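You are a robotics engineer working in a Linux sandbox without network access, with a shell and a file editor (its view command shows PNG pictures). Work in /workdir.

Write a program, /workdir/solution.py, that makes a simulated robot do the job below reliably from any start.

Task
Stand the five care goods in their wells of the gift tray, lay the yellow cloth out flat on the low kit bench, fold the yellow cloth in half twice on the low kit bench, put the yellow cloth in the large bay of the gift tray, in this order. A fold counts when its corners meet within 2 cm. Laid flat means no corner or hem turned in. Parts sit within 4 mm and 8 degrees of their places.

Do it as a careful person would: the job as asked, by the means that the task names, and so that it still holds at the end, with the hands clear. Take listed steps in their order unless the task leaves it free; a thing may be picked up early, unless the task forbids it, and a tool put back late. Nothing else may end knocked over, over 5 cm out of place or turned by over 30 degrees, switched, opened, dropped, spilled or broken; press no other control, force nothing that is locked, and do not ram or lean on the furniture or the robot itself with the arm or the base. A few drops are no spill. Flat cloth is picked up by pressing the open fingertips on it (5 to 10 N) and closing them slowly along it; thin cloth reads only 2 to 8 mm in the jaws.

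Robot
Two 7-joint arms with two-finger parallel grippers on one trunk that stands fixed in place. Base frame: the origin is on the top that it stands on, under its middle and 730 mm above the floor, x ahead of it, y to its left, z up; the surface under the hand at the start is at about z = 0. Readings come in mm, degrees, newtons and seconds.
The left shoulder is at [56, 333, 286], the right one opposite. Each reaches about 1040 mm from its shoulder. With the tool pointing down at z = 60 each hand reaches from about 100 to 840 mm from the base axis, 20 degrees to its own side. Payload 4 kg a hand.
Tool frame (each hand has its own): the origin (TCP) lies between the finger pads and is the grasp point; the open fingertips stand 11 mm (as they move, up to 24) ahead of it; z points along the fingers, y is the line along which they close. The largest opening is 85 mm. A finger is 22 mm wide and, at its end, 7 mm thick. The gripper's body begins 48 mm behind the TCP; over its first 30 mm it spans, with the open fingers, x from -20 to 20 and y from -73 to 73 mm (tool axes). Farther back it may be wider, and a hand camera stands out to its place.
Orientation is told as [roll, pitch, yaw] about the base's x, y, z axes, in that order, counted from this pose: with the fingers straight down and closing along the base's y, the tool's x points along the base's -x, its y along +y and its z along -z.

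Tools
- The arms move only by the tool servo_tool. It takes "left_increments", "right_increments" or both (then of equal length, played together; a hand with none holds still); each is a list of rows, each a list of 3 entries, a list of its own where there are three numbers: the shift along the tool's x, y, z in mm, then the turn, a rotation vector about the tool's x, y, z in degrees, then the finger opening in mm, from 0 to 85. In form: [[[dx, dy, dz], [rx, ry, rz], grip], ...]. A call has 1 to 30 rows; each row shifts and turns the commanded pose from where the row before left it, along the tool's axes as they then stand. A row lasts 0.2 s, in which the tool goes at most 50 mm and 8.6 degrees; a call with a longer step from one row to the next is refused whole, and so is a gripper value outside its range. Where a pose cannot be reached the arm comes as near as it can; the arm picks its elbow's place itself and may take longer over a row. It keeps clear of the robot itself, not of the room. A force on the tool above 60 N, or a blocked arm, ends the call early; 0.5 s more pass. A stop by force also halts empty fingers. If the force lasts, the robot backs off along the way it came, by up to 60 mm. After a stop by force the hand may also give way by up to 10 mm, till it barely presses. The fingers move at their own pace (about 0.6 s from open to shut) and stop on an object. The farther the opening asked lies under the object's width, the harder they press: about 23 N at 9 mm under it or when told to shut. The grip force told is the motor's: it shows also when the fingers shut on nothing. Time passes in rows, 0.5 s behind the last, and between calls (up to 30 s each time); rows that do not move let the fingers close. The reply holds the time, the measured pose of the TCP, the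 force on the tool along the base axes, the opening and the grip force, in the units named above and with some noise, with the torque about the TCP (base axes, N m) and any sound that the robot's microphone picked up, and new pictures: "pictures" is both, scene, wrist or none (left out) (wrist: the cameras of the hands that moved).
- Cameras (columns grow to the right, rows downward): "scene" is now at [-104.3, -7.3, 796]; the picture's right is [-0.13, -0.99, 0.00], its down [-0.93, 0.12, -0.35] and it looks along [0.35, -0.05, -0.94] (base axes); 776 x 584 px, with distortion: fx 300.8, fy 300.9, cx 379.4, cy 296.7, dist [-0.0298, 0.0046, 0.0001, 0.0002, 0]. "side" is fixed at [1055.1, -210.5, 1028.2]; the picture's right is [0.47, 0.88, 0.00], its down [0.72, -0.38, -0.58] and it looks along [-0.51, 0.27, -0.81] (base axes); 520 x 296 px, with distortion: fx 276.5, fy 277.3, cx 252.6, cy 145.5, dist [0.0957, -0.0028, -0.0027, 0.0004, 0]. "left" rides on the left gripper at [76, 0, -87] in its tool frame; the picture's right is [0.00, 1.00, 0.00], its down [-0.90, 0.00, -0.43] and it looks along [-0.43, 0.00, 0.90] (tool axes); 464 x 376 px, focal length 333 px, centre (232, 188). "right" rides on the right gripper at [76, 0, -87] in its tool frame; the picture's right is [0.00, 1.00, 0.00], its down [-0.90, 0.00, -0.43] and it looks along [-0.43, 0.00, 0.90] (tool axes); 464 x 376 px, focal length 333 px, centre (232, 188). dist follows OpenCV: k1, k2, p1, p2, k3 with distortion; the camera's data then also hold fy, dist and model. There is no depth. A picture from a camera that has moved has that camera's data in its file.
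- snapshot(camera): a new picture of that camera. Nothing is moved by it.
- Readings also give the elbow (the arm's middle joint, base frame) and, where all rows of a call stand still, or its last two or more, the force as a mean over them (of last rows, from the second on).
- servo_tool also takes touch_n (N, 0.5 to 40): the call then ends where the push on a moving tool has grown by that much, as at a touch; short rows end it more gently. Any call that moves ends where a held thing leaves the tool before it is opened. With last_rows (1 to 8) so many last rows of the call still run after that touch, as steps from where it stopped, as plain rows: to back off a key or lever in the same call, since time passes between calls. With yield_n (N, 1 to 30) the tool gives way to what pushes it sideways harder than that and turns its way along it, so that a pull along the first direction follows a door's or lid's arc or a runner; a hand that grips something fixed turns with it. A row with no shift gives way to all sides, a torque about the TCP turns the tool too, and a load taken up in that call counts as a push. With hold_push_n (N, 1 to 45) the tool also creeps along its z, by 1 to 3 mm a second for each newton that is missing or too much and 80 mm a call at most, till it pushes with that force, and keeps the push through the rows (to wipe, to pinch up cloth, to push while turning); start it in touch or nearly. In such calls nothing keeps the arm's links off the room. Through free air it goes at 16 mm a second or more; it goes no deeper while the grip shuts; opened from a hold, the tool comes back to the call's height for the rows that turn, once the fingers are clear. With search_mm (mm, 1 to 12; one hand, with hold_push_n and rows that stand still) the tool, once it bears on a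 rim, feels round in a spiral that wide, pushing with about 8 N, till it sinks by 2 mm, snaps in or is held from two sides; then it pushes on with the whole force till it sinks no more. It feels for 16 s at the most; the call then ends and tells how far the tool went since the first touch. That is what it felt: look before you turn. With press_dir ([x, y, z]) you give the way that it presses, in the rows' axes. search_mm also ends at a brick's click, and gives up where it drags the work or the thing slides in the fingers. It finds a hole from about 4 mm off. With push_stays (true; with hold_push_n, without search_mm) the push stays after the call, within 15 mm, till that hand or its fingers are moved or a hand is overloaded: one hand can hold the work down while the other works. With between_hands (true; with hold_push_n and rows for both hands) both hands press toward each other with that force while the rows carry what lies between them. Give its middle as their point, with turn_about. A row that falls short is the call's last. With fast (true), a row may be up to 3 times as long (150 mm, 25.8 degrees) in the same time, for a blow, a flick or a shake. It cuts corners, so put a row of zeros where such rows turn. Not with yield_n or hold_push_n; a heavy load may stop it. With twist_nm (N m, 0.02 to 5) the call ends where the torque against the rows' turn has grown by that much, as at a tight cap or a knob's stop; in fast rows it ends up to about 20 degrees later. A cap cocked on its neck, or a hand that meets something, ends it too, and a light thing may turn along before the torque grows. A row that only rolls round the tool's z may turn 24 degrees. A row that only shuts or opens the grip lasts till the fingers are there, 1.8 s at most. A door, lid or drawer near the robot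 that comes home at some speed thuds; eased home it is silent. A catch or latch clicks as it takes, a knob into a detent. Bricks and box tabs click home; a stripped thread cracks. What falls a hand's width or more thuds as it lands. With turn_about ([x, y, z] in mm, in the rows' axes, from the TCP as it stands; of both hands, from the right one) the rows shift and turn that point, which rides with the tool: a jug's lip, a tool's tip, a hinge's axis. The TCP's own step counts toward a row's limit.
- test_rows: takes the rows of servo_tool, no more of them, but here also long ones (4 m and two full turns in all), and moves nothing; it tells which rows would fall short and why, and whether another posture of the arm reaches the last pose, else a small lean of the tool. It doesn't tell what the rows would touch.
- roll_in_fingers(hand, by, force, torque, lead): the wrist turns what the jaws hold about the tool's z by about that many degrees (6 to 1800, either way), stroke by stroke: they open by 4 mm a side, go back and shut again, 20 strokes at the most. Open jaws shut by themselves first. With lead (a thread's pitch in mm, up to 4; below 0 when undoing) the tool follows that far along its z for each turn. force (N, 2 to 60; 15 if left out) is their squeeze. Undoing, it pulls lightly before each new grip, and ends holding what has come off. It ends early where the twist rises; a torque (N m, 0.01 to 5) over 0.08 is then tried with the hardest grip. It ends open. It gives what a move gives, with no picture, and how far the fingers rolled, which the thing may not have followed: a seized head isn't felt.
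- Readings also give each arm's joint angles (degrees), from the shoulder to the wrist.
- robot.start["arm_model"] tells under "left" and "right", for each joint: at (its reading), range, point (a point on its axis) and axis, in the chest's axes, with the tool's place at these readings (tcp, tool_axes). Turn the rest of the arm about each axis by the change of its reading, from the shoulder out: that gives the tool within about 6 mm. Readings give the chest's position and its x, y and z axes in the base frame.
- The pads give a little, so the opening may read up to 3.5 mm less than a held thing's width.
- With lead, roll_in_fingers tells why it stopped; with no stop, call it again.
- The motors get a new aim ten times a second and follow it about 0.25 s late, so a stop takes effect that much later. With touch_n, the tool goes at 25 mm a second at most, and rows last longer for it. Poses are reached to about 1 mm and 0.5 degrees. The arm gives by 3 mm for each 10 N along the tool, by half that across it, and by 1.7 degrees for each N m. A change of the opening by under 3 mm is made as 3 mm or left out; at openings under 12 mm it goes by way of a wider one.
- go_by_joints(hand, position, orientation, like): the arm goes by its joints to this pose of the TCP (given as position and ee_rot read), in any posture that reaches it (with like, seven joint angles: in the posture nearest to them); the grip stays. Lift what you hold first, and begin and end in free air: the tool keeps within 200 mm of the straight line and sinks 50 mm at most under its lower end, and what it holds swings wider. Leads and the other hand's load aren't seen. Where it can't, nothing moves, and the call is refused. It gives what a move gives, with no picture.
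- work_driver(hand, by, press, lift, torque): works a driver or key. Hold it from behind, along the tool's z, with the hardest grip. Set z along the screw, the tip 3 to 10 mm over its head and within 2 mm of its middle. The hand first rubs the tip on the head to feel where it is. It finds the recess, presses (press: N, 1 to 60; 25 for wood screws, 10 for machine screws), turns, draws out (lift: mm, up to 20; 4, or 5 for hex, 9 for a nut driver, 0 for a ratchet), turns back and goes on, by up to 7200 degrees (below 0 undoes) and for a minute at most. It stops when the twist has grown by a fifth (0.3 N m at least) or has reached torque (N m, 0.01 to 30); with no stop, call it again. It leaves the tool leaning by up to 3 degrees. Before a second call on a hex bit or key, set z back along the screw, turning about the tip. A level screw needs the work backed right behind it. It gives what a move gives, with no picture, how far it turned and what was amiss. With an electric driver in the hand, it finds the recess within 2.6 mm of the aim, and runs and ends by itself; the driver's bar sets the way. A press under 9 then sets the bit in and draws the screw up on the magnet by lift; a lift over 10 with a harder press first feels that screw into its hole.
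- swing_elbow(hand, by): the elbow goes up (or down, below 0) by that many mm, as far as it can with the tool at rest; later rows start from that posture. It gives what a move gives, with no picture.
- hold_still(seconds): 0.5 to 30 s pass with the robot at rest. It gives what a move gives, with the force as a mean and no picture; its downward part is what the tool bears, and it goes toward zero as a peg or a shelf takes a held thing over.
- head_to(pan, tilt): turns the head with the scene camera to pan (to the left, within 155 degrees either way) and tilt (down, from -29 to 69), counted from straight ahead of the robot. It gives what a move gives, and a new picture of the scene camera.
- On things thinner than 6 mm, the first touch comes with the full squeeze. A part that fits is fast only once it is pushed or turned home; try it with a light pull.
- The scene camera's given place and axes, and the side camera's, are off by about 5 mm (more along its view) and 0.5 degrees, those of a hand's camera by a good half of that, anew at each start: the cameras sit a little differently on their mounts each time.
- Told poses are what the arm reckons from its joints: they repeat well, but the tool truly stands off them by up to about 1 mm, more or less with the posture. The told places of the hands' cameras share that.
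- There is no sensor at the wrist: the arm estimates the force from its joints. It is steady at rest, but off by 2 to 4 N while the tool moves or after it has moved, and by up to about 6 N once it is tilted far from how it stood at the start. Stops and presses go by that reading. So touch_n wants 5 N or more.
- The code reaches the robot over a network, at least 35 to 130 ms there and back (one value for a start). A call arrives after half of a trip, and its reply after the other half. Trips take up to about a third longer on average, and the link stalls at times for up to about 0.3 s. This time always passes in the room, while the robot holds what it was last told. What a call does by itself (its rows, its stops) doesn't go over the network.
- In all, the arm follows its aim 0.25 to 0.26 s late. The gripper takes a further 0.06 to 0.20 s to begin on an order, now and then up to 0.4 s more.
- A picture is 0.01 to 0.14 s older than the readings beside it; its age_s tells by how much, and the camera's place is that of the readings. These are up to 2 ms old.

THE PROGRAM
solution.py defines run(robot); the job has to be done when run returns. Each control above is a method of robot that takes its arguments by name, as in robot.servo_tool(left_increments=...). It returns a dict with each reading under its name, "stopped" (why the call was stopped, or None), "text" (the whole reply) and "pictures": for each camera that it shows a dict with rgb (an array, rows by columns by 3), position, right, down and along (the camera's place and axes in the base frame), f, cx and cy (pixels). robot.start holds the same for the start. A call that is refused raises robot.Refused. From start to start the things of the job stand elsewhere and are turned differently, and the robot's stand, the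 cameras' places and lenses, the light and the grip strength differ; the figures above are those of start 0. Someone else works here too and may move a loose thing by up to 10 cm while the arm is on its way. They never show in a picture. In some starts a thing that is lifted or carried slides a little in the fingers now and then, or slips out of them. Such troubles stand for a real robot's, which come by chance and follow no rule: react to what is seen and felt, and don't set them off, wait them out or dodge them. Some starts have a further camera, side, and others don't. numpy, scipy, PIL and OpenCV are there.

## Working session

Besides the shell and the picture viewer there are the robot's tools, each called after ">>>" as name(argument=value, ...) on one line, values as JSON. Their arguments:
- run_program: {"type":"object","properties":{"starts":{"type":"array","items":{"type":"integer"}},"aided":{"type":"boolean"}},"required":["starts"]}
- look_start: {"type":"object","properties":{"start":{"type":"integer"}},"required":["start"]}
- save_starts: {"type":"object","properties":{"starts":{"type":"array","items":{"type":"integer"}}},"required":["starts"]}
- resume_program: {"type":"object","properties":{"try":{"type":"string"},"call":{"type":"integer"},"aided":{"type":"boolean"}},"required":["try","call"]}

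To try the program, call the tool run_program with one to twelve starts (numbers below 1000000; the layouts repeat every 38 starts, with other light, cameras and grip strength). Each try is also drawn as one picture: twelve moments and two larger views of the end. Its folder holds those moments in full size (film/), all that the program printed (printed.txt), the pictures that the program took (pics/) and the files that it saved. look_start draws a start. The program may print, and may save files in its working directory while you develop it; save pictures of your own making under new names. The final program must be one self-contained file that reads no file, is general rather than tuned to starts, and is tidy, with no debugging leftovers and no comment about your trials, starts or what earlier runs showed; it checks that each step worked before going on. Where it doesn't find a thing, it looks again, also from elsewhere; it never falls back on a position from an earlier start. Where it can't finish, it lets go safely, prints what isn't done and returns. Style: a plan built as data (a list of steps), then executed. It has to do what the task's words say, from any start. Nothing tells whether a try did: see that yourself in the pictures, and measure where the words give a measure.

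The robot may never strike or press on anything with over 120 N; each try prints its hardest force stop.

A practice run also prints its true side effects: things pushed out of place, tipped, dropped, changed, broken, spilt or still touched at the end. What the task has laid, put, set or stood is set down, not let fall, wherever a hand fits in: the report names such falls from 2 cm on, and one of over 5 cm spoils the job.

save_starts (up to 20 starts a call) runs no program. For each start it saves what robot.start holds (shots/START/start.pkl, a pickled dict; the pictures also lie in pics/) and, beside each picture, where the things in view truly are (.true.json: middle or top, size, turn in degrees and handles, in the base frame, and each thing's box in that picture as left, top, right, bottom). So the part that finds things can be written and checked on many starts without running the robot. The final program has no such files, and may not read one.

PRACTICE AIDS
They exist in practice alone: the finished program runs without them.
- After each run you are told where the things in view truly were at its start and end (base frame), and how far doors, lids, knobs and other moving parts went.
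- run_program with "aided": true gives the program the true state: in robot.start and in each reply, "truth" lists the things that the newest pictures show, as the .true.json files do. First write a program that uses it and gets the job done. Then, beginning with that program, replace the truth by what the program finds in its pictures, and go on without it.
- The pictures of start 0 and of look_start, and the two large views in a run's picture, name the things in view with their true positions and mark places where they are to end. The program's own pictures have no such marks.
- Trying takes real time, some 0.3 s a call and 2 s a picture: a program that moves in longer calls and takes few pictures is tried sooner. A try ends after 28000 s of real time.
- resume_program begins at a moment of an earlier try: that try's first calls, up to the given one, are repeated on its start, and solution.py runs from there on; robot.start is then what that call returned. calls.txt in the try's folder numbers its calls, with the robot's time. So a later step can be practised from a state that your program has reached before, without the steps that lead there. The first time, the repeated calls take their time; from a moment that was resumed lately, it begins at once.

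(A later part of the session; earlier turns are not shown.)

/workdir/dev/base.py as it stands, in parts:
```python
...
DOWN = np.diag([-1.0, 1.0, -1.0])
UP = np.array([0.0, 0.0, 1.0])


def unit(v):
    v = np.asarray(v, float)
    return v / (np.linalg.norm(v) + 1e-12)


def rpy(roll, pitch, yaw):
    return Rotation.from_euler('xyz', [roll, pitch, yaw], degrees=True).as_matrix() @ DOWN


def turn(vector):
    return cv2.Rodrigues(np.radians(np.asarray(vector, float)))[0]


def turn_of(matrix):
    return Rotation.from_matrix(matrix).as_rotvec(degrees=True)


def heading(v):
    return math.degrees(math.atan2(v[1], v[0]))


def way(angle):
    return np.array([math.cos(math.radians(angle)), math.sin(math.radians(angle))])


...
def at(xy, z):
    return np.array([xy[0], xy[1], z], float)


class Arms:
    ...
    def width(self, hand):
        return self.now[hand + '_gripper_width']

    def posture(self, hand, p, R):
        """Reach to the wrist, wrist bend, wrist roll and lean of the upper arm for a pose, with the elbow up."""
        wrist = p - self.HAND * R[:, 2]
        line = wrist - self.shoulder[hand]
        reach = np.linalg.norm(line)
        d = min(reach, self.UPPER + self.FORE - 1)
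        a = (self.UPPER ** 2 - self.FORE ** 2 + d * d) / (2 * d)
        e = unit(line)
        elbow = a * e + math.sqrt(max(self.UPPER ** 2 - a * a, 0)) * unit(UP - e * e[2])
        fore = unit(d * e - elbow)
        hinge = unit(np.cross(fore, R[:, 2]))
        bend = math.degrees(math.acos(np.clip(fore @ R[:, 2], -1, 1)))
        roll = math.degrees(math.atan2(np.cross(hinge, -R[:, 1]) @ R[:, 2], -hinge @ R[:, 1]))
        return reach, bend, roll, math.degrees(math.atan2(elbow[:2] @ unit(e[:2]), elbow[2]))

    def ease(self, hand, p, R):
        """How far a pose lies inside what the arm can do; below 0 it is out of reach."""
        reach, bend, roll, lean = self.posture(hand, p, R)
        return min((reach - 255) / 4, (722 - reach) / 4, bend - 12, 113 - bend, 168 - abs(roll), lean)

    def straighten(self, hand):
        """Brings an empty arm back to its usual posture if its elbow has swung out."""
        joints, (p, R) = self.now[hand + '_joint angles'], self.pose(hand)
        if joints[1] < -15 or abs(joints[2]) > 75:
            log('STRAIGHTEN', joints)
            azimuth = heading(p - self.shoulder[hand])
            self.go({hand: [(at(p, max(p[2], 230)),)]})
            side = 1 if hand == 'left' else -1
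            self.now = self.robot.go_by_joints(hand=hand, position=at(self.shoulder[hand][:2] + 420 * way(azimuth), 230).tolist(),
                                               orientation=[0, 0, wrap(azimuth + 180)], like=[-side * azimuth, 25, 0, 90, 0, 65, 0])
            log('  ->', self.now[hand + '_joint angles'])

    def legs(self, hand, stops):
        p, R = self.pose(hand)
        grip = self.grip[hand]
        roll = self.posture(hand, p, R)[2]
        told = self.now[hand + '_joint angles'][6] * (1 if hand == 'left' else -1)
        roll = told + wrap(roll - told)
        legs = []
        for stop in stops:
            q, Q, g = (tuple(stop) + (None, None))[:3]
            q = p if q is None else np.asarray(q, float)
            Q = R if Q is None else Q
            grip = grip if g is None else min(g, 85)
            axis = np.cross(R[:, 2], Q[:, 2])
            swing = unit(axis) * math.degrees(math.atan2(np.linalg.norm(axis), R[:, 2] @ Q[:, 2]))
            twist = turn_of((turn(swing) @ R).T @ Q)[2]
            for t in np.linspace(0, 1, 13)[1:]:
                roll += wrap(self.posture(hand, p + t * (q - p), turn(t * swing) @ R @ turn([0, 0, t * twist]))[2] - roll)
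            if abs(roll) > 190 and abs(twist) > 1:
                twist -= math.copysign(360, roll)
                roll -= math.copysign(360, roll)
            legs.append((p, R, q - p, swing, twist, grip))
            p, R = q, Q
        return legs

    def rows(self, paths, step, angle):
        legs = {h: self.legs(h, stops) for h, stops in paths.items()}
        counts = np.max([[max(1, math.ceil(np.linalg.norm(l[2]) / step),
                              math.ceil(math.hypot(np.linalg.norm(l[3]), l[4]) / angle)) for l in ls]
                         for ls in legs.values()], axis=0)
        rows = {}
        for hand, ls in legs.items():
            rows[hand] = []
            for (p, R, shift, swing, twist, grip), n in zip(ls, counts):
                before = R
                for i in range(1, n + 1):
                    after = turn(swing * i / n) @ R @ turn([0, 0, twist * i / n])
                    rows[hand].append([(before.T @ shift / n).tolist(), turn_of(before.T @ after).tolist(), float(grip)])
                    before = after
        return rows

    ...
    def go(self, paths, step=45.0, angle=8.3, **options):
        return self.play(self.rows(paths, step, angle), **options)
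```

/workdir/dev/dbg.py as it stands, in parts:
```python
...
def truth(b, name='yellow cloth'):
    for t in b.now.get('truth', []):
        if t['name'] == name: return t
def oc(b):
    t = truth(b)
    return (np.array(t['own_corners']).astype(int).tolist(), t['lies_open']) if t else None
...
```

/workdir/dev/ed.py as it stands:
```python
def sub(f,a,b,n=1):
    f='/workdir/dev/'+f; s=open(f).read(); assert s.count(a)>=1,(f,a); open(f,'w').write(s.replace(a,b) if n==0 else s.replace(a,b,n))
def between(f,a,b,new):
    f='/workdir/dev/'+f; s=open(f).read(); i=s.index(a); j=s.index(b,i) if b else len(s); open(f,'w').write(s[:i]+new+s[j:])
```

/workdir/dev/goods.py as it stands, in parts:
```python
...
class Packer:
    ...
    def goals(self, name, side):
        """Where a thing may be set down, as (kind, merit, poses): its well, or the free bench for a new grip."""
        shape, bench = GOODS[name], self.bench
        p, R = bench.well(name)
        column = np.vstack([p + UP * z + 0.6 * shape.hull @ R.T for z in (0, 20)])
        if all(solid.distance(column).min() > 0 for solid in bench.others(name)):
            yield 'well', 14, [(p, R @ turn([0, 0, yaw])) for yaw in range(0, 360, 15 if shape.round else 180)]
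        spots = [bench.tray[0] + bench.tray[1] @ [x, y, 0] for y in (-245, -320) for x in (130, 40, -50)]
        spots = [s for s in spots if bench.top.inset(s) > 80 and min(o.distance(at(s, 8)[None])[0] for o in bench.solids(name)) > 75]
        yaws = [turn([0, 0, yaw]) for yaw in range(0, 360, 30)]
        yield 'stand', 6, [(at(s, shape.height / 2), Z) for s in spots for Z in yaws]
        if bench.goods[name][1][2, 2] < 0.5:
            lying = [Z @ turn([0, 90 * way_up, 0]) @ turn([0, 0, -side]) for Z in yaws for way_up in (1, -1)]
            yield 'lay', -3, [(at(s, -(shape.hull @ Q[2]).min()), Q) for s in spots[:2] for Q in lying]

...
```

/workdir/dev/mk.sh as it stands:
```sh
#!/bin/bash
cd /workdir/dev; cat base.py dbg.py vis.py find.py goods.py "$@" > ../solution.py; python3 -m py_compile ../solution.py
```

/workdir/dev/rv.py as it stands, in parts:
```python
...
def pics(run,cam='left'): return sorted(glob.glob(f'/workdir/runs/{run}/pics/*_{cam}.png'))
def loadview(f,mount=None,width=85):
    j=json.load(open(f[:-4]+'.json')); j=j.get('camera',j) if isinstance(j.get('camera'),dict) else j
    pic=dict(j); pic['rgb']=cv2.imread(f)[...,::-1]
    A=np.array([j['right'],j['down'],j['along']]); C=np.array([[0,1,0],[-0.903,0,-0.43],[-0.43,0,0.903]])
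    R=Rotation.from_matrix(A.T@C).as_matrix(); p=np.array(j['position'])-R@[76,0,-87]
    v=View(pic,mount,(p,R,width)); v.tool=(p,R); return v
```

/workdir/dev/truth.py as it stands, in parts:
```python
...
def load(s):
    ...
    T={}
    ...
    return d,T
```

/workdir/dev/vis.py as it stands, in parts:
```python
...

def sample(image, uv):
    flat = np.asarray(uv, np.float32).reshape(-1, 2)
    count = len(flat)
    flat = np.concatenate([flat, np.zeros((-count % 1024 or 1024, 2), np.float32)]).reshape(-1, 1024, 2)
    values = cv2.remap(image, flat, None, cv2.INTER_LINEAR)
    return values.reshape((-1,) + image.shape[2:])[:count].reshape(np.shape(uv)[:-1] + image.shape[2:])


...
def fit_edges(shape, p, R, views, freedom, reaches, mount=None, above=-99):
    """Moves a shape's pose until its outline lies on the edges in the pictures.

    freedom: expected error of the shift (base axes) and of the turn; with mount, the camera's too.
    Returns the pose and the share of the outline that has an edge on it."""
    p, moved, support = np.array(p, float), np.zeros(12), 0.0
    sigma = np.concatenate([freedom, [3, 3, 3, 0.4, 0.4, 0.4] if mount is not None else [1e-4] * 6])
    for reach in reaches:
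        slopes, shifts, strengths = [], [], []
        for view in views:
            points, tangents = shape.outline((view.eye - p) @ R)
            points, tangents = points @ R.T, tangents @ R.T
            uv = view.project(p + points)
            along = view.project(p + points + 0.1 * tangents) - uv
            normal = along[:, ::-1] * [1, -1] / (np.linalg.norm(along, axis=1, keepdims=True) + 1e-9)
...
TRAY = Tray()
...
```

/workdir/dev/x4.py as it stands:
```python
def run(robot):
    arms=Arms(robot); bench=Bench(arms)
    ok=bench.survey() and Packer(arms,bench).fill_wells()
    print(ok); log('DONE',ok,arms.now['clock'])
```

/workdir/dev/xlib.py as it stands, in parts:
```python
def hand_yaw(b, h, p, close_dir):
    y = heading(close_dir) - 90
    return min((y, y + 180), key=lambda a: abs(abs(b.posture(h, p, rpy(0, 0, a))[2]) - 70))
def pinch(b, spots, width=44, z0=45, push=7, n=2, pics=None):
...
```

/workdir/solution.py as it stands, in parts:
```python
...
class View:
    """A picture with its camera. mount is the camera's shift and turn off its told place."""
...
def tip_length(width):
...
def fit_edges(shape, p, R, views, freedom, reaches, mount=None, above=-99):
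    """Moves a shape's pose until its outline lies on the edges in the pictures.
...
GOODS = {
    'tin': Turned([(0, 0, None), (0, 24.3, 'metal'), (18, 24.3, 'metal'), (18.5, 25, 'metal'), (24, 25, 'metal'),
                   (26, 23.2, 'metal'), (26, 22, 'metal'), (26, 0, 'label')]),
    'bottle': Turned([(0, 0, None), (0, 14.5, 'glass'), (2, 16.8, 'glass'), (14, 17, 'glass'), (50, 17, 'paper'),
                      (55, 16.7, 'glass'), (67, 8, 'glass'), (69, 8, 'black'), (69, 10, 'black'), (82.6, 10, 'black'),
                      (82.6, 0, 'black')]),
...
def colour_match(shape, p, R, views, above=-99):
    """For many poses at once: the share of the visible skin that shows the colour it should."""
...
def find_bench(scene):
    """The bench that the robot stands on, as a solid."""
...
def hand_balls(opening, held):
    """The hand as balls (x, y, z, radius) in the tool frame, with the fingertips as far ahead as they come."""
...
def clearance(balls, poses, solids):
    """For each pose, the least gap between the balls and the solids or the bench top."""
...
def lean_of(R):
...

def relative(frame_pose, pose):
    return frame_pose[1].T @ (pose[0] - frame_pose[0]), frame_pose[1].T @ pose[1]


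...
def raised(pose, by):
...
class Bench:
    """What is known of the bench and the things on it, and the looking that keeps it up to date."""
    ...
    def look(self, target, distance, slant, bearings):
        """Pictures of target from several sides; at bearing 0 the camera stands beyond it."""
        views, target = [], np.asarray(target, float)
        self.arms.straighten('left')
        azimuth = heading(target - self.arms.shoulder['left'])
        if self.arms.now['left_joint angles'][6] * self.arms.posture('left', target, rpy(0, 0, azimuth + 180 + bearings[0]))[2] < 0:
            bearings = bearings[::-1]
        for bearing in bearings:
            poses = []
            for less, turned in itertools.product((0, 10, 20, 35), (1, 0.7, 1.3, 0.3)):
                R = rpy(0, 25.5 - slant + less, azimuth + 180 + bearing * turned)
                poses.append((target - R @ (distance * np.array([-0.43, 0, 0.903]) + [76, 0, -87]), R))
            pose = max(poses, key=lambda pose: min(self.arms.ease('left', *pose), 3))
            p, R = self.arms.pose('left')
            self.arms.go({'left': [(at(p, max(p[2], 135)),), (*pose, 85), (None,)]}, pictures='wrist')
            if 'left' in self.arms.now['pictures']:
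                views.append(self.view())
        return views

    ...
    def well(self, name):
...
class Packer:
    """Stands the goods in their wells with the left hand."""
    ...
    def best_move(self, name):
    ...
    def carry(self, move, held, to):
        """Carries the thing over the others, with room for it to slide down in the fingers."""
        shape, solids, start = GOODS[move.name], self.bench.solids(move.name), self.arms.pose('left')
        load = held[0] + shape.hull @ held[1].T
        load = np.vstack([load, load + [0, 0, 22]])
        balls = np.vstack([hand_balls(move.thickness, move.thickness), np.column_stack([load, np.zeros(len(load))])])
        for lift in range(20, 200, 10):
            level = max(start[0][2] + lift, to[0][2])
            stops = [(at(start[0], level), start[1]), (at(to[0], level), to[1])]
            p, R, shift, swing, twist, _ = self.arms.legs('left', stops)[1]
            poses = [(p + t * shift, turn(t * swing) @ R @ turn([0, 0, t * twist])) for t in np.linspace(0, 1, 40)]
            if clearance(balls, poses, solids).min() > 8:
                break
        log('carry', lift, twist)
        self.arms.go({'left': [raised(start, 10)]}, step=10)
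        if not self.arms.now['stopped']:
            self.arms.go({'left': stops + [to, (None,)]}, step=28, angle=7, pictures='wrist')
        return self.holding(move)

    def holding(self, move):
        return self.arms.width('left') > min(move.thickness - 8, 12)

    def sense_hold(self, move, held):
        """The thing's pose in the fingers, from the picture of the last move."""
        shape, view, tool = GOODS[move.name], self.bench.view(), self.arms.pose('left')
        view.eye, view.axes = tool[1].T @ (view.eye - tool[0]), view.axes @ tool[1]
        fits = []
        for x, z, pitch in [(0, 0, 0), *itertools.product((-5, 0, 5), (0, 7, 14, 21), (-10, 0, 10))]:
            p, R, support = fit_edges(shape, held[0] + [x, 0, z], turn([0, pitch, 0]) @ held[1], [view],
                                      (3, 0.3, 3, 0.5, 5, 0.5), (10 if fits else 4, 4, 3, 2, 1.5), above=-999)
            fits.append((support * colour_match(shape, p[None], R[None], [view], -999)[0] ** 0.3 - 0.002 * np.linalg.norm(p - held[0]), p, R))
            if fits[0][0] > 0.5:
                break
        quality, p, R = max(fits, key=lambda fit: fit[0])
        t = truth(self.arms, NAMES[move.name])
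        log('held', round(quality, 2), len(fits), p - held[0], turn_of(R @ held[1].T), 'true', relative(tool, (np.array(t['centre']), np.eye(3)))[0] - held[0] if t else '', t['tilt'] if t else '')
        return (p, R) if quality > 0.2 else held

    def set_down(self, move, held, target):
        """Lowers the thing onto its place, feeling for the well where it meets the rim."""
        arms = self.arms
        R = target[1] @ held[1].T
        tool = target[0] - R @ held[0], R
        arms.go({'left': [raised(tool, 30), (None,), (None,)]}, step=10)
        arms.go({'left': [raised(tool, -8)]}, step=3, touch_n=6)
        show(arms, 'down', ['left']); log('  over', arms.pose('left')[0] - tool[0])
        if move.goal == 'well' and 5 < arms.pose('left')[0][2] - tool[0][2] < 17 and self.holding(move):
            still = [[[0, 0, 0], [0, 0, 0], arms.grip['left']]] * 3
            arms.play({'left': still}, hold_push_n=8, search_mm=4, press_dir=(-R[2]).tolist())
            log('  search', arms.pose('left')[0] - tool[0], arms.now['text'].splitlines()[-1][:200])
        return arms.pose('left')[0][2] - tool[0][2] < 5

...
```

```bash
cd /workdir/dev; python3 - <<'EOF'
from ed import *
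between('base.py',"    def posture(","    def straighten",'''    def posture(self, hand, p, R):
        """The arm's posture for a pose, with the elbow up."""
        line = p - self.HAND * R[:, 2] - self.shoulder[hand]
        reach = np.linalg.norm(line)
        d = min(reach, self.UPPER + self.FORE - 1)
        a = (self.UPPER ** 2 - self.FORE ** 2 + d * d) / (2 * d)
        e = unit(line)
        elbow = a * e + math.sqrt(max(self.UPPER ** 2 - a * a, 0)) * unit(UP - e * e[2])
        fore = unit(d * e - elbow)
        hinge = unit(cross(fore, R[:, 2]))
        return Posture(reach, math.degrees(math.atan2(elbow[:2] @ unit(e[:2]), elbow[2])), angle_between(hinge, unit(cross(elbow, fore))),
                       angle_between(fore, R[:, 2]), math.degrees(math.atan2(cross(hinge, -R[:, 1]) @ R[:, 2], -hinge @ R[:, 1])))

    def ease(self, hand, p, R, rolling=False):
        """How far a pose lies inside what the arm can do; below 0 it is out of reach."""
        arm = self.posture(hand, p, R)
        return min((arm.reach - 255) / 4, (722 - arm.reach) / 4, arm.lean, (100 - arm.twist) / 2, arm.bend - 16, 113 - arm.bend,
                   99 if rolling else 162 - abs(arm.roll))

    def reached(self, hand, pose):
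        p, R = self.pose(hand)
        return np.linalg.norm(p - pose[0]) < 6 and np.linalg.norm(turn_of(R.T @ pose[1])) < 4

    def go_by_joints(self, hand, p, R):
        """Goes to a pose high in the air, in the arm's usual posture."""
        side, here = 1 if hand == 'left' else -1, self.pose(hand)[0]
        self.go({hand: [(at(here, max(here[2], 220)),)]})
        like = [-side * heading(p - self.shoulder[hand]), 25, 0, 90, 0, 65, side * self.posture(hand, p, R).roll]
        try:
            self.now = self.robot.go_by_joints(hand=hand, position=list(map(float, p)), like=like,
                                               orientation=Rotation.from_matrix(R @ DOWN).as_euler('xyz', degrees=True).tolist())
        except self.robot.Refused:
            self.now = self.robot.swing_elbow(hand=hand, by=300)
        log('  ->', self.now[hand + '_joint angles'])

''')
between('base.py',"    def straighten","    def legs",'''    def straighten(self, hand):
        """Brings an empty arm back to its usual posture if its elbow has swung out or its wrist has turned over."""
        joints = self.now[hand + '_joint angles']
        if joints[1] < -15 or abs(joints[2]) > 75 or joints[5] < 0:
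            log('STRAIGHTEN', joints)
            azimuth = heading(self.pose(hand)[0] - self.shoulder[hand])
            self.go_by_joints(hand, at(self.shoulder[hand][:2] + 420 * way(azimuth), 220), rpy(0, 0, azimuth + 180))

''')
sub('base.py',"self.posture(hand, p, R)[2]\n        told","self.posture(hand, p, R).roll\n        told")
sub('base.py',"turn([0, 0, t * twist]))[2] - roll)","turn([0, 0, t * twist])).roll - roll)")
sub('base.py',"def rpy(",'''def cross(a, b):
    return np.array([a[1] * b[2] - a[2] * b[1], a[2] * b[0] - a[0] * b[2], a[0] * b[1] - a[1] * b[0]])


def angle_between(a, b):
    return math.degrees(math.acos(max(-1.0, min(1.0, unit(a) @ unit(b)))))


def rpy(''')
sub('base.py',"UP = np.array([0.0, 0.0, 1.0])\n","UP = np.array([0.0, 0.0, 1.0])\nPosture = namedtuple('Posture', 'reach lean twist bend roll')\n")
sub('base.py',"    def legs(self, hand, stops):\n        p, R = self.pose(hand)\n","    def legs(self, hand, stops):\n        \"\"\"Splits a path into shifts, swings of the tool's axis and twists about it that the wrist can follow.\"\"\"\n        p, R = self.pose(hand)\n")
sub('base.py',"    def rows(self, paths",'''    def trace(self, hand, stops):
        """Poses along a path, from its first stop on."""
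        return [(p + t * shift, turn(t * swing) @ R @ turn([0, 0, t * twist]))
                for p, R, shift, swing, twist, _ in self.legs(hand, stops)[1:]
                for t in np.linspace(0, 1, 4 + int(np.linalg.norm(shift) / 12 + math.hypot(np.linalg.norm(swing), twist) / 8))]

    def rows(self, paths''')
sub('goods.py',"rpy(0, 0, azimuth + 180 + bearings[0]))[2] < 0","rpy(0, 0, azimuth + 180 + bearings[0])).roll < 0")
sub('xlib.py',"rpy(0, 0, a))[2])","rpy(0, 0, a)).roll)")
sub('goods.py',"""def relative(""","""def plumb(R):
    \"\"\"The nearest orientation with the fingers straight down.\"\"\"
    return turn(unit(cross(R[:, 2], -UP)) * lean_of(R)) @ R


def relative(""")
between('goods.py',"        for lift in range(20, 200, 10):","    def holding","""        for lift in range(20, 200, 10):
            level = max(start[0][2] + lift, to[0][2])
            stops = [(at(start[0], level), start[1]), (at(to[0], level), to[1])]
            if min(arms.ease('left', *pose, rolling=True) for pose in arms.trace('left', stops)) < 4:
                stops[1:1] = [(p, plumb(R)) for p, R in stops]
            if clearance(balls, arms.trace('left', stops), solids).min() > 8:
                break
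        log('carry', lift, len(stops))
        if not arms.go({'left': [raised(start, 10)]}, step=10):
            arms.go({'left': stops + [to, (None,)]}, step=28, angle=7, pictures='wrist')
        if self.holding(move) and not arms.reached('left', to):
            log('SHORT')
            arms.go_by_joints('left', *raised(to, 110))
            arms.go({'left': [to, (None,)]}, step=28, pictures='wrist')

""")
sub('goods.py',"""        shape, solids, start = GOODS[move.name], self.bench.solids(move.name), self.arms.pose('left')
""","""        arms = self.arms
        shape, solids, start = GOODS[move.name], self.bench.solids(move.name), arms.pose('left')
""")
between('goods.py',"        fits = []\n        for x, z, pitch","        t = truth(","""        sag = unit(-tool[1][2] * [1, 0, 1])
        slid = [(held[0] + down * sag + aside * cross(sag, [0, 1, 0]), turn([0, pitch, 0]) @ held[1])
                for down in range(0, 45, 6) for aside in (-10, -5, 0, 5, 10) for pitch in (-9, 0, 9)]
        order = np.argsort(-colour_match(shape, *map(np.array, zip(*slid)), [view], -999))
        guesses = [(held, 1.25, 4, 1)] + [(slid[i], 1, 9, 3) for i in order[:60]]
        fits = []
        for pose, trust, reach, play in guesses:
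            p, R, support = fit_edges(shape, *pose, [view], (play, 0.3, play, 0.3, play, 0.3), (reach, 4, 3, 2, 1.5), above=-999)
            tilt = np.linalg.norm(turn_of(R @ held[1].T))
            fits.append((trust * support * colour_match(shape, p[None], R[None], [view], -999)[0] ** 0.3 / (1 + tilt / 100), p, R))
        quality, p, R = max(fits, key=lambda fit: fit[0])
""")
sub('goods.py',"round(quality, 2), len(fits), p - held[0]","int(100 * quality), int(100 * fits[0][0]), p - held[0]")
sub('goods.py',"        return (p, R) if quality > 0.2 else held","        dump(self.arms, move, held, self.bench.mount, t)\n        return (p, R) if quality > 0.22 else held")
open('dbg.py','a').write('''
def dump(arms, move, held, mount, t):
    import pickle
    with open('held.pkl', 'ab') as f:
        pickle.dump(dict(name=move.name, held=held, mount=mount.copy(), truth=t, pic=arms.now['pictures']['left'], pose=arms.pose('left'), width=arms.width('left')), f)
''')
EOF
./mk.sh x4.py
cat > t14.py <<'EOF'
import sys; sys.path.insert(0,'/workdir/dev')
from truth import load
exec(open('/workdir/solution.py').read())
def log(*a): pass
class Rb: pass
d,T=load(3); rb=Rb(); rb.start=d; arms=Arms(rb); b=Bench(arms); v=View(d['pictures']['scene']); b.top=find_bench(v)
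for tz,yaw in ((0,45),(-0.4,45.4)):
  b.tray=np.array([320.4,371.5,tz]),turn([0,0,yaw])
  for k in GOODS: b.goods[k]=b.well(k)
  b.goods['tin']=np.array([638,240,13.6]),np.eye(3)
  P=Packer(arms,b); m=P.best_move('tin'); print(m.goal,m.merit)
  for depth in (3,6,9):
    print(depth,[round(float(clearance(hand_balls(54,50),[(b.well('tin')[0]+UP*(7-depth+tip_length(50)),rpy(0,0,y))],b.solids('tin'))[0]),1) for y in range(0,181,15)])
EOF
python3 t14.py
```

```text
well 25.61827116958659
3 [0.2, 0.8, -0.2, 1.0, -0.2, 0.8, 0.2, -6.4, -16.0, -21.2, -16.0, -6.4, 0.2]
6 [0.2, 0.8, -0.2, 1.0, -0.2, 0.8, 0.2, -6.4, -16.0, -21.2, -16.0, -6.4, 0.2]
9 [-1.0, -1.0, -1.0, -1.0, -1.0, -1.0, -1.0, -6.4, -16.0, -21.2, -16.0, -6.4, -1.0]
well 25.61644520826985
3 [0.1, 0.8, -0.2, 0.9, -0.2, 0.7, 0.3, -6.1, -15.7, -21.2, -16.2, -6.7, 0.1]
6 [0.1, 0.8, -0.2, 0.9, -0.2, 0.7, 0.3, -6.1, -15.7, -21.2, -16.2, -6.7, 0.1]
9 [-1.0, -1.0, -1.0, -1.0, -1.0, -1.0, -1.0, -6.1, -15.7, -21.2, -16.2, -6.7, -1.0]
```

```bash
cd /workdir; grep "^note bottle\|^follow" runs/016_start3/log.txt | cut -c1-150 | head -14
```

```text
note bottle 250 0.4 [581.7, 577.7, 41.4] 0 err [-1.3, 1.7, -0.6] 0
note bottle 15 0.4 [582.0, 576.3, 41.4] 0 err [-1.0, 0.3, -0.6] 0
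follow [0.8, 0.3, -0.0] 0.7
follow [-0.9, -0.2, -0.0] 0.8
follow [0.2, 0.1, 0.0] 0.8
follow [0.1, 0.0, 0.0] 0.8
note bottle 60 0.4 [429.2, 342.1, 31.2] 109 err [0.2, 2.1, 0.2] 111
follow [0.1, -0.2, 0.0] 0.7
follow [-0.1, 0.2, 0.0] 0.7
follow [-0.1, 0.2, 0.0] 0.8
follow [0.3, -0.2, 0.0] 0.7
follow [-0.1, -0.2, 0.0] 0.7
follow [0.1, 0.2, 0.0] 0.5
follow [-0.6, 2.8, 0.0] 0.5
```

```bash
cd /workdir/dev; python3 - <<'EOF'
from ed import *
sub('goods.py',"yield 'stand', 6, [","yield 'stand', 6 if bench.goods[name][1][2, 2] < 0.95 else -12, [")
sub('vis.py',"[3, 3, 3, 0.4, 0.4, 0.4] if mount is not None else [1e-4] * 6","MOUNT_PLAY if mount is not None else [1e-4] * 6")
sub('vis.py',"def sample(","MOUNT_PLAY = [3, 3, 3, 0.4, 0.4, 0.4]\n\n\ndef sample(")
EOF
cat > t15.py <<'EOF'
from rv import *
for play in ([3,3,3,.4,.4,.4],[3,3,3,.4,.4,.03],[3,3,3,.4,.4,.015],[3,3,3,.03,.03,.015],[3,3,3,.4,.4,.005]):
  MOUNT_PLAY[:]=play; print(play); E=[]
  for s in (0,3,6,8,12,17,25,30):
    V=[loadview(f) for f in pics(f'016_start{s}')[1:7]] if '000' in pics(f'016_start{s}')[0].split('/')[-1] else [loadview(f) for f in pics(f'016_start{s}')[:6]]
    c=(286,336) if s==6 else (322,371); m=np.zeros(6)
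    p,R,sup=fit_edges(TRAY,at(c,0),turn([0,0,45]),V,(10,10,.7,.1,.1,3),(14,8,4,3,2,1.5,1.5),m)
    w=p+R@[0,-101,0]-(at(c,0)+turn([0,0,45])@[0,-101,0])
    E.append([*w,heading(R[:,0])-45,m[5],sup])
  print(np.array(E).T)
EOF
export OMP_NUM_THREADS=1 OPENBLAS_NUM_THREADS=1; python3 t15.py
```

```text
[3, 3, 3, 0.4, 0.4, 0.4]
[[-0.27 -1.17  0.46 -0.05 -0.47 -0.38  0.09 -0.67]
 [-0.14  0.96 -0.24 -0.35 -0.03 -1.22  0.02  0.05]
 [ 0.2  -0.62 -0.32 -0.64 -0.1  -0.01 -0.05 -0.13]
 [-0.22  0.36 -0.18 -0.1   0.12 -0.45 -0.07  0.04]
 [ 0.32 -0.52  0.22  0.09 -0.22  1.09  0.21  0.07]
 [ 0.88  0.9   0.9   0.91  0.88  0.87  0.9   0.9 ]]
[3, 3, 3, 0.4, 0.4, 0.03]
[[-0.12 -1.34  0.56 -0.01 -0.58 -0.2   0.2  -0.64]
 [-0.2   0.9  -0.25 -0.37 -0.02 -0.98 -0.    0.05]
 [ 0.19 -0.43 -0.31 -0.63 -0.1  -0.69 -0.05 -0.14]
 [ 0.03 -0.11  0.04 -0.03 -0.07  0.57  0.11  0.1 ]
 [ 0.03 -0.02  0.01  0.01 -0.01  0.01  0.02  0.01]
 [ 0.87  0.87  0.9   0.91  0.87  0.8   0.89  0.9 ]]
[3, 3, 3, 0.4, 0.4, 0.015]
[[-0.11 -1.35  0.56 -0.01 -0.59 -0.2   0.2  -0.64]
 [-0.2   0.89 -0.25 -0.37 -0.02 -0.97 -0.01  0.05]
 [ 0.18 -0.37 -0.3  -0.62 -0.09 -0.69 -0.05 -0.14]
 [ 0.06 -0.13  0.04 -0.02 -0.08  0.58  0.12  0.1 ]
 [ 0.01 -0.    0.    0.   -0.    0.    0.    0.  ]
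 [ 0.87  0.87  0.9   0.91  0.87  0.8   0.89  0.9 ]]
[3, 3, 3, 0.03, 0.03, 0.015]
[[-0.11 -1.29  0.55  0.   -0.59 -0.16  0.21 -0.64]
 [-0.18  0.85 -0.24 -0.37 -0.03 -1.03 -0.01  0.06]
 [ 0.95  0.77  0.1  -1.29  0.98 -1.89  0.71  0.42]
 [ 0.08 -0.12  0.03 -0.01 -0.09  0.58  0.13  0.1 ]
 [ 0.01 -0.    0.    0.   -0.    0.01  0.    0.  ]
 [ 0.86  0.84  0.9   0.91  0.87  0.79  0.89  0.9 ]]
[3, 3, 3, 0.4, 0.4, 0.005]
[[-0.11 -1.34  0.56 -0.01 -0.59 -0.2   0.2  -0.64]
 [-0.2   0.88 -0.25 -0.37 -0.02 -0.97 -0.01  0.05]
 [ 0.18 -0.36 -0.3  -0.63 -0.1  -0.68 -0.05 -0.14]
 [ 0.06 -0.13  0.05 -0.02 -0.08  0.58  0.12  0.1 ]
 [ 0.   -0.    0.    0.   -0.    0.    0.    0.  ]
 [ 0.87  0.87  0.9   0.91  0.87  0.8   0.89  0.9 ]]
```

```bash
cd /workdir/dev; python3 - <<'EOF'
from ed import *
sub('vis.py',"MOUNT_PLAY = [3, 3, 3, 0.4, 0.4, 0.4]\n\n\n","")
sub('vis.py',"MOUNT_PLAY if mount","[3, 3, 3, 0.4, 0.4, 0.12] if mount")
EOF
cd ..; ls runs; for r in 004_start17 005_start17 006_start17 007_start17; do ls runs/$r/pics 2>/dev/null | grep png | tr '\n' ' '; echo; done; cat dev/mont.py; cat dev/x3.py | head -30
```

```text
003_start0
004_start0
005_start0
005_start17
005_start5
006_start0
006_start14
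006_start17
006_start5
007_start17
008_start17
009_start17
010_start17
011_start17
012_start17
013_start17
014_start0
014_start12
014_start13
014_start16
014_start17
014_start18
014_start25
014_start30
014_start34
014_start36
014_start7
014_start8
015_start17
015_start25
015_start7
015_start8
016_start0
016_start12
016_start17
016_start25
016_start3
016_start30
016_start6
016_start8

000_left.png 000_right.png 000_scene.png 000_side.png 001_left.png 001_right.png 005_left.png 007_left.png 008_left.png 008_scene.png 009_side.png 010_left.png 010_right.png 010_scene.png 011_side.png 012_left.png 012_right.png 012_scene.png 014_right.png 014_scene.png 
000_left.png 000_right.png 000_scene.png 000_side.png 001_left.png 001_right.png 008_left.png 008_scene.png 010_right.png 010_scene.png 016_left.png 016_right.png 016_scene.png 017_left.png 017_right.png 017_scene.png 018_left.png 018_right.png 018_scene.png 019_left.png 019_right.png 019_scene.png 
023_left.png 023_right.png 023_scene.png 028_left.png 028_right.png 030_left.png 030_right.png 030_scene.png 031_left.png 031_right.png 031_scene.png 034_left.png 034_right.png 035_left.png 035_right.png 
import cv2,sys,numpy as np,glob,os
def mont(files,out,cols=4,scale=1.0,label=True):
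    ims=[]
    for f in files:
        im=cv2.imread(f) if isinstance(f,str) else f
        if scale!=1: im=cv2.resize(im,None,fx=scale,fy=scale,interpolation=cv2.INTER_CUBIC if scale>1 else cv2.INTER_AREA)
        if label and isinstance(f,str): cv2.putText(im,os.path.basename(f)[:-4],(3,14),0,0.5,(0,255,0),1)
        ims.append(im)
    H=max(i.shape[0] for i in ims);W=max(i.shape[1] for i in ims)
    rows=(len(ims)+cols-1)//cols
    M=np.zeros((rows*H,min(cols,len(ims))*W,3),np.uint8)
    for k,i in enumerate(ims): M[k//cols*H:k//cols*H+i.shape[0],k%cols*W:k%cols*W+i.shape[1]]=i
    cv2.imwrite(out,M)
if __name__=='__main__':
    mont(sys.argv[4:],sys.argv[1],int(sys.argv[2]),float(sys.argv[3]))
import pickle
def view(b, target, dist, pitch, yaw):
    R=rpy(0,pitch,yaw); along=R@np.array([-0.43,0,0.903])
    return (np.array(target,float)-dist*along-R@np.array([76,0,-87.]), R, 85)
def run(robot):
    b=Arms(robot); out=[]
    T={t['name']:t for t in robot.start['truth']}
    def shot(tag,stop):
        b.go({'left':[stop,(None,)]},pictures='wrist')
        pic=dict(b.now['pictures']['left']); 
        for t in b.now['truth']: T[t['name']]=t
        out.append(dict(tag=tag,pic=pic,pos=b.now['left_position'],rot=b.now['left_ee_rot'],want=stop[0],joints=b.now['left_joint angles']))
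        log(tag,np.array(b.now['left_position'])-stop[0],b.now['clock'],b.now['stopped'])
    tray=np.array(T['gift tray']['centre']); b.go({'right':[([300,-250,260],)]})
    G=at(tray[:2]+np.array([135,210]),15); phi=heading(G[:2]-[60,330])
    for y in (-300,-220,-140,-60): shot('survey',view(b,G,400,3,phi+y))
    W=at(tray[:2]+90*way(-45),20); phi=heading(W[:2]-[60,330])
    for y,d,p in ((-60,270,0),(-140,300,20),(-220,250,0),(-300,280,10)): shot('tray',view(b,W,d,p,phi+y))
    for k,n in enumerate(['tin of table wax','small oil bottle','turned wax dauber','blue filler stick','red rubbing block']):
        c=np.array(T[n]['centre']); phi=heading(c[:2]-[60,330])
        shot(n,(at(c,150),rpy(0,0,phi-260+40*k),85))
    pickle.dump(dict(views=out,truth=T,start={k:v for k,v in robot.start.items()}),open('data.pkl','wb'))
```

```bash
cd /workdir; P=runs/006_start17/pics; Q=runs/005_start17/pics; R=runs/007_start17/pics; python3 dev/mont.py dev/a.png 4 0.9 $P/001_left.png $P/010_right.png $P/016_right.png $P/019_right.png $Q/001_left.png $Q/014_right.png $R/023_right.png $R/035_right.png runs/016_start0/pics/$(ls runs/016_start0/pics | grep left.png | sed -n 2p) runs/016_start6/pics/$(ls runs/016_start6/pics | grep left.png | sed -n 2p) runs/006_start14/pics/001_left.png runs/006_start5/pics/001_left.png
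```

```text
(no output)
```

View /workdir/dev/a.png

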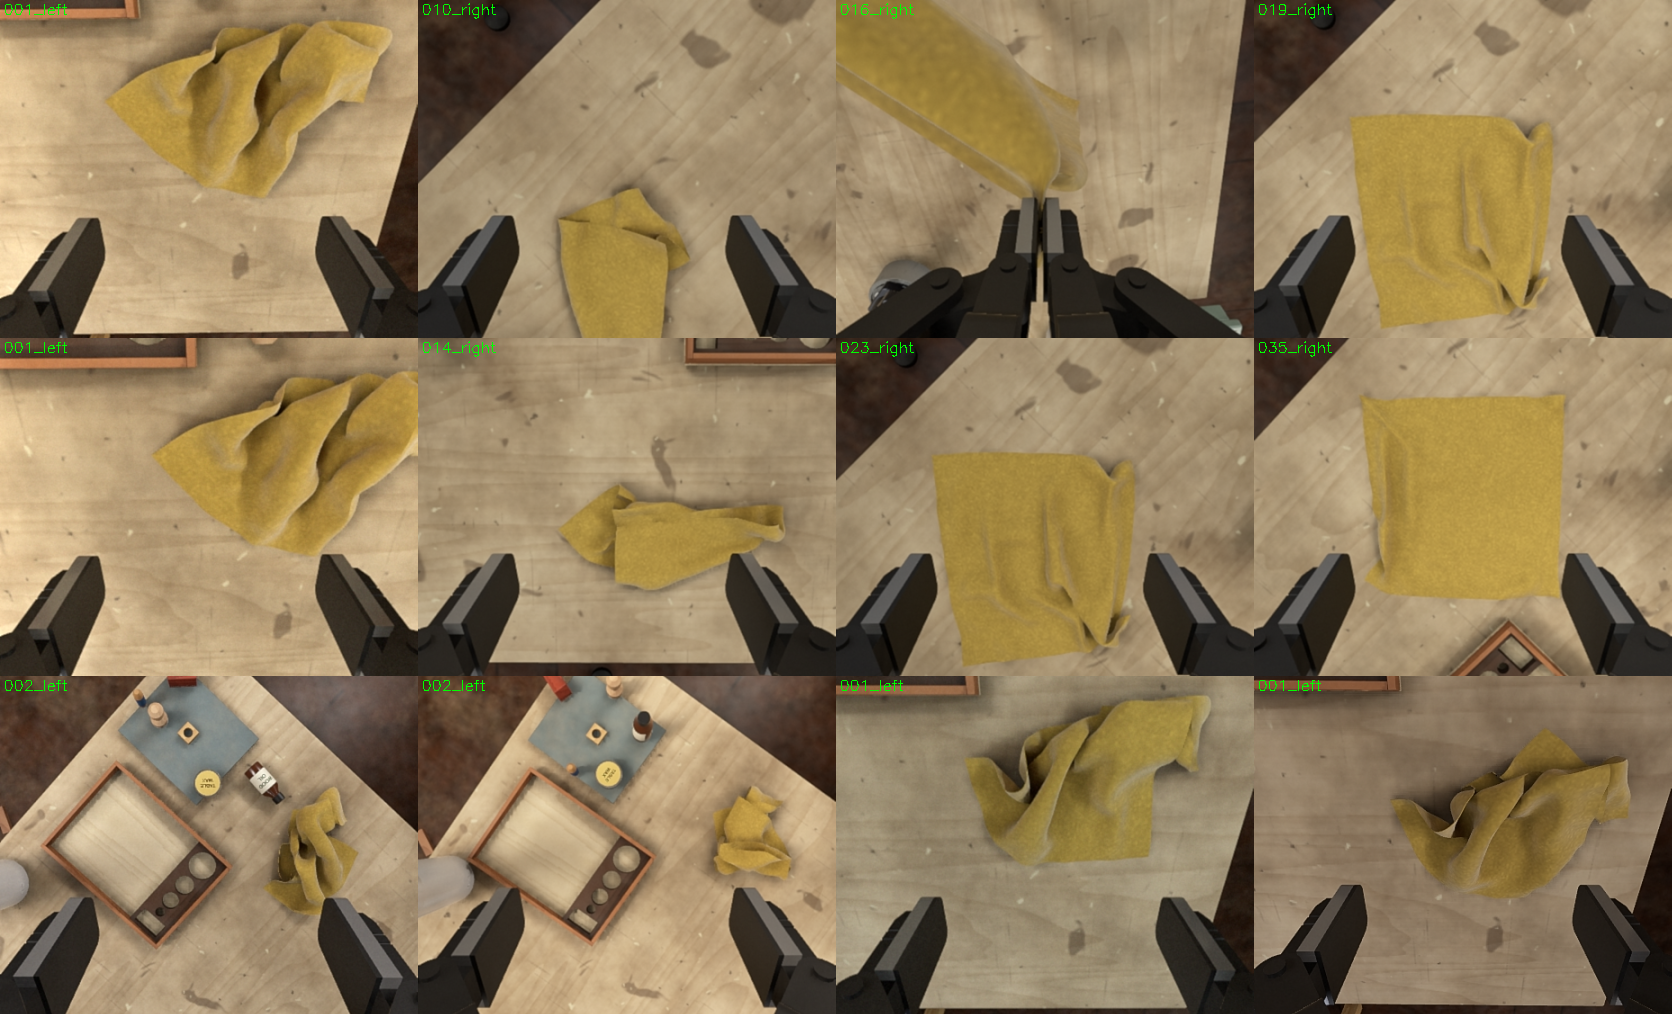

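```bash
cd /workdir; for r in 007 010 012; do echo "== $r"; sed -n '/^def run/,$p' runs/${r}_start17/solution.py; grep -v "^touch" runs/${r}_start17/log.txt | cut -c1-170 | tail -9; done
```

```text
== 007
def run(robot):
    b = Arms(robot); b.grip={'left':44,'right':85}
    C=corners(b); far=sorted(np.argsort(-C[:,0])[:2],key=lambda i:-C[i,1])
    sp={}
    for h,i in zip(HANDS,far):
        d=bis(C,i); xy=C[i,:2]+24*d; sp[h]=(xy,hand_yaw(b,h,at(xy,30),[-d[1],d[0]]))
    log(sp)
    pinch(b,sp,width=36,pics='wrist')
    gap=np.linalg.norm(sp['left'][0]-sp['right'][0]); a=heading(sp['left'][0]-sp['right'][0])-90
    R={h:rpy(0,0,sp[h][1]-a) for h in HANDS}; sg={'left':1,'right':-1}
    def both(pts,g=gap,**k): b.go({h:[([x,20+sg[h]*g/2,z],R[h]) for x,z in pts] for h in HANDS},**k)
    both([(470,120),(340,340)],step=30,pictures='both'); show(b,'up'); log(oc(b))
    both([(240,345),(260,290),(330,220),(500,60),(540,32)],step=30,pictures='both'); show(b,'down'); log(oc(b))
    for h in HANDS:
        p,Q=b.pose(h); b.go({h:[(at(p,10),)]},step=5,touch_n=5); show(b,'touch',[h])
    b.play({h:[[[0,0,0],[0,0,0],20],[[0,0,0],[0,0,0],40]] for h in HANDS},hold_push_n=4,pictures='wrist'); show(b,'opened')
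    look(b)
{'left': (array([497.41938538, 138.56160144]), -121.61388355588909), 'right': (array([ 532.1085047 , -114.00330047]), -221.79974459113322)}
pinched t68/211 |l [499, 137, 25] [1, 0, -121] F[0, 0, 8] w1.4 g8 |r [534, -112, 25] [0, 0, 138] F[-1, 0, 8] w2.0 g17 
up t71/229 |l [341, 147, 337] [-1, 0, -129] F[1, 0, -2] w1.4 g7 |r [341, -107, 336] [1, 0, 130] F[-1, 0, -3] w2.0 g17 
([[356, -126, 322], [360, 143, 292], [293, 151, 56], [278, -123, 73]], 0.15)
down t76/253 |l [540, 147, 32] [0, 0, -129] F[0, 0, -1] w1.4 g8 |r [540, -107, 33] [0, 0, 130] F[-1, 0, -2] w2.0 g16 
([[555, -125, 19], [558, 130, 1], [274, 162, 9], [275, -128, 8]], 0.88)
opened t80/265 |l [540, 146, 23] [0, 0, -129] F[-1, 1, 3] w40.1 g0 |r [540, -106, 24] [0, 0, 130] F[-1, 0, 4] w40.5 g1 
LOOK ([[559, -126, 10], [562, 137, 1], [275, 163, 9], [275, -126, 8]], 0.92)
== 010
def run(robot):
    b = Arms(robot); b.grip={'left':40,'right':85}
    sp={'left':(np.array([418,155-14.]),-90),'right':(np.array([418,-126+14.]),-90)}
    pinch(b,sp,width=40)
    Y={'left':-180,'right':-180}; gap=258
    pair(b,[((418,15),90,60,None),((418,15),90,190,None),((425,-60),50,190,None),((440,-130),10,190,None)],gap,Y,step=25); show(b,'turned'); log(oc(b))
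    d=-way(10-90)
    c=np.array([440,-130.])
    pair(b,[(c+d*s,10,z,d*t) for s,z,t in [(20,150,0),(60,120,5),(170,30,20),(205,12,25)]],gap,Y,step=22,pictures='both'); show(b,'down'); log(oc(b))
    b.play({h:[[[0,0,0],[0,0,0],24]] for h in HANDS}); show(b,'opened')
    b.go({h:[(b.pose(h)[0]-60*b.pose(h)[1][:,2],)] for h in HANDS})
    b.go({'left':[([520,300,250],rpy(0,0,-90))],'right':[([330,-200,250],rpy(0,0,-170))]})
    b.go({'right':[([440,-20,300],rpy(0,20,-170),85)]},pictures='wrist'); log(oc(b))
    C=corners(b); m=C[:,:2].mean(0); e=C[np.argmax(C[:,0]),:2]-C[np.argmin(C[:,0]),:2]; a=heading(e)+90; n=way(a)
    sp={'left':(m+n*(136-16),a-180),'right':(m+n*16,a)}; log(sp)
    pinch(b,sp,width=40,pics='both')
    Y={'left':-180,'right':0}; gap=104; c=m+n*68; d=way(a-90)
    pair(b,[(c,a,60,None),(c,a,185,None),(c-d*100,a,185,None)],gap,Y,step=25,pictures='both'); show(b,'up'); log(oc(b))
    c=c-d*100
    pair(b,[(c+d*s,a,z,d*t) for s,z,t in [(20,150,0),(60,120,5),(170,32,20),(205,15,25)]],gap,Y,step=22,pictures='both'); show(b,'down'); log(oc(b))
    b.play({h:[[[0,0,0],[0,0,0],26]] for h in HANDS}); show(b,'opened')
    b.go({h:[(b.pose(h)[0]-60*b.pose(h)[1][:,2],)] for h in HANDS})
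    b.go({'left':[([480,330,250],rpy(0,0,-90))],'right':[([480,-20,220],rpy(0,20,90),85)]},pictures='wrist'); log(oc(b))
([[284, -81, 12], [571, -33, 5], [575, -29, 1], [287, -79, 2]], 0.5)
{'left': (array([408.14107366,  62.62879932]), -79.86851390844103), 'right': (array([426.43547649, -39.74949342]), 100.13148609155897)}
pinched t128/134 |l [407, 63, 25] [0, -1, -80] F[-2, 2, 7] w0.0 g18 |r [427, -40, 26] [0, 0, 100] F[0, -3, 6] w2.7 g6 
up t132/153 |l [309, 45, 206] [0, 0, -80] F[0, 6, -1] w0.0 g18 |r [328, -59, 205] [0, 0, 100] F[0, -4, -1] w2.4 g5 
([[299, -100, 60], [364, -85, 62], [330, -106, 42], [302, -71, 56]], 0.13)
down t137/178 |l [517, 84, 40] [-25, 0, -79] F[0, 4, -1] w0.0 g19 |r [540, -20, 37] [25, 0, 100] F[0, -5, 0] w2.4 g5 
([[410, -75, 37], [444, -93, 1], [412, -95, 14], [426, -48, 36]], 0.21)
opened t138/181 |l [517, 84, 40] [-25, 0, -79] F[0, 4, -2] w25.8 g0 |r [540, -20, 37] [25, 0, 100] F[0, -5, -1] w26.5 g0 
([[408, -76, 34], [444, -95, 1], [408, -92, 6], [423, -48, 34]], 0.21)
== 012
def run(robot):
    b = Arms(robot); b.grip={'left':24,'right':85}
    C=corners(b); m=C[:,:2].mean(0); e=C[np.argmax(C[:,0]),:2]-C[np.argmin(C[:,0]),:2]; a=heading(e)+90; n=way(a)
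    b.go({'right':[([450,-200,150],rpy(0,0,a),85)]})
    gap=113; c=m+n*(14+gap/2); Y={'left':-180,'right':0}
    sp={h:(c+s*gap/2*n,tilt(s*n,4)@rpy(0,0,a+Y[h])) for h,s in zip(HANDS,(1,-1))}
    pinchR(b,sp,width=50,push=9,pics='wrist')
    d=way(a-90); gap+=3
    pair2(b,[(c,a,60,None),(c,a,185,None),(c-d*100,a,185,None)],gap,Y,4,step=20,pictures='both'); show(b,'up'); log(oc(b))
    c=c-d*100
    pair2(b,[(c+d*s,a,z,d*t) for s,z,t in [(20,150,0),(60,120,5),(170,32,20),(205,15,25)]],gap,Y,4,step=20,pictures='wrist'); show(b,'down'); log(oc(b))
    b.play({h:[[[0,0,0],[0,0,0],26]] for h in HANDS}); show(b,'opened')
    b.go({h:[(b.pose(h)[0]-60*b.pose(h)[1][:,2],)] for h in HANDS})
    b.go({'left':[([460,60,200],rpy(0,20,-90),85)],'right':[([420,-260,200],rpy(0,0,90),85)]},pictures='wrist'); log(oc(b))
pinched t132/54 |l [407, 70, 26] [0, -4, -80] F[-1, -2, 9] w6.5 g19 |r [430, -41, 26] [0, -4, 100] F[0, -2, 10] w6.5 g4 
up t135/76 |l [307, 55, 204] [0, -4, -80] F[2, 0, -1] w2.7 g10 |r [328, -63, 204] [1, -4, 100] F[-2, 1, -2] w3.1 g24 
([[320, -57, 46], [353, -58, 50], [343, -63, 43], [331, -51, 41]], 0.09)
down t139/98 |l [520, 94, 38] [-25, -4, -78] F[-2, -2, 1] w2.7 g10 |r [541, -25, 37] [25, -4, 98] F[0, 0, -1] w3.1 g24 
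([[399, -42, 12], [411, -49, 1], [401, -52, 4], [394, -40, 4]], 0.25)
opened t140/105 |l [520, 94, 36] [-25, -4, -78] F[-1, -1, -1] w25.5 g0 |r [541, -25, 37] [25, -4, 98] F[0, 0, -1] w25.8 g0 
([[400, -42, 13], [411, -49, 1], [401, -52, 4], [395, -39, 4]], 0.27)
```

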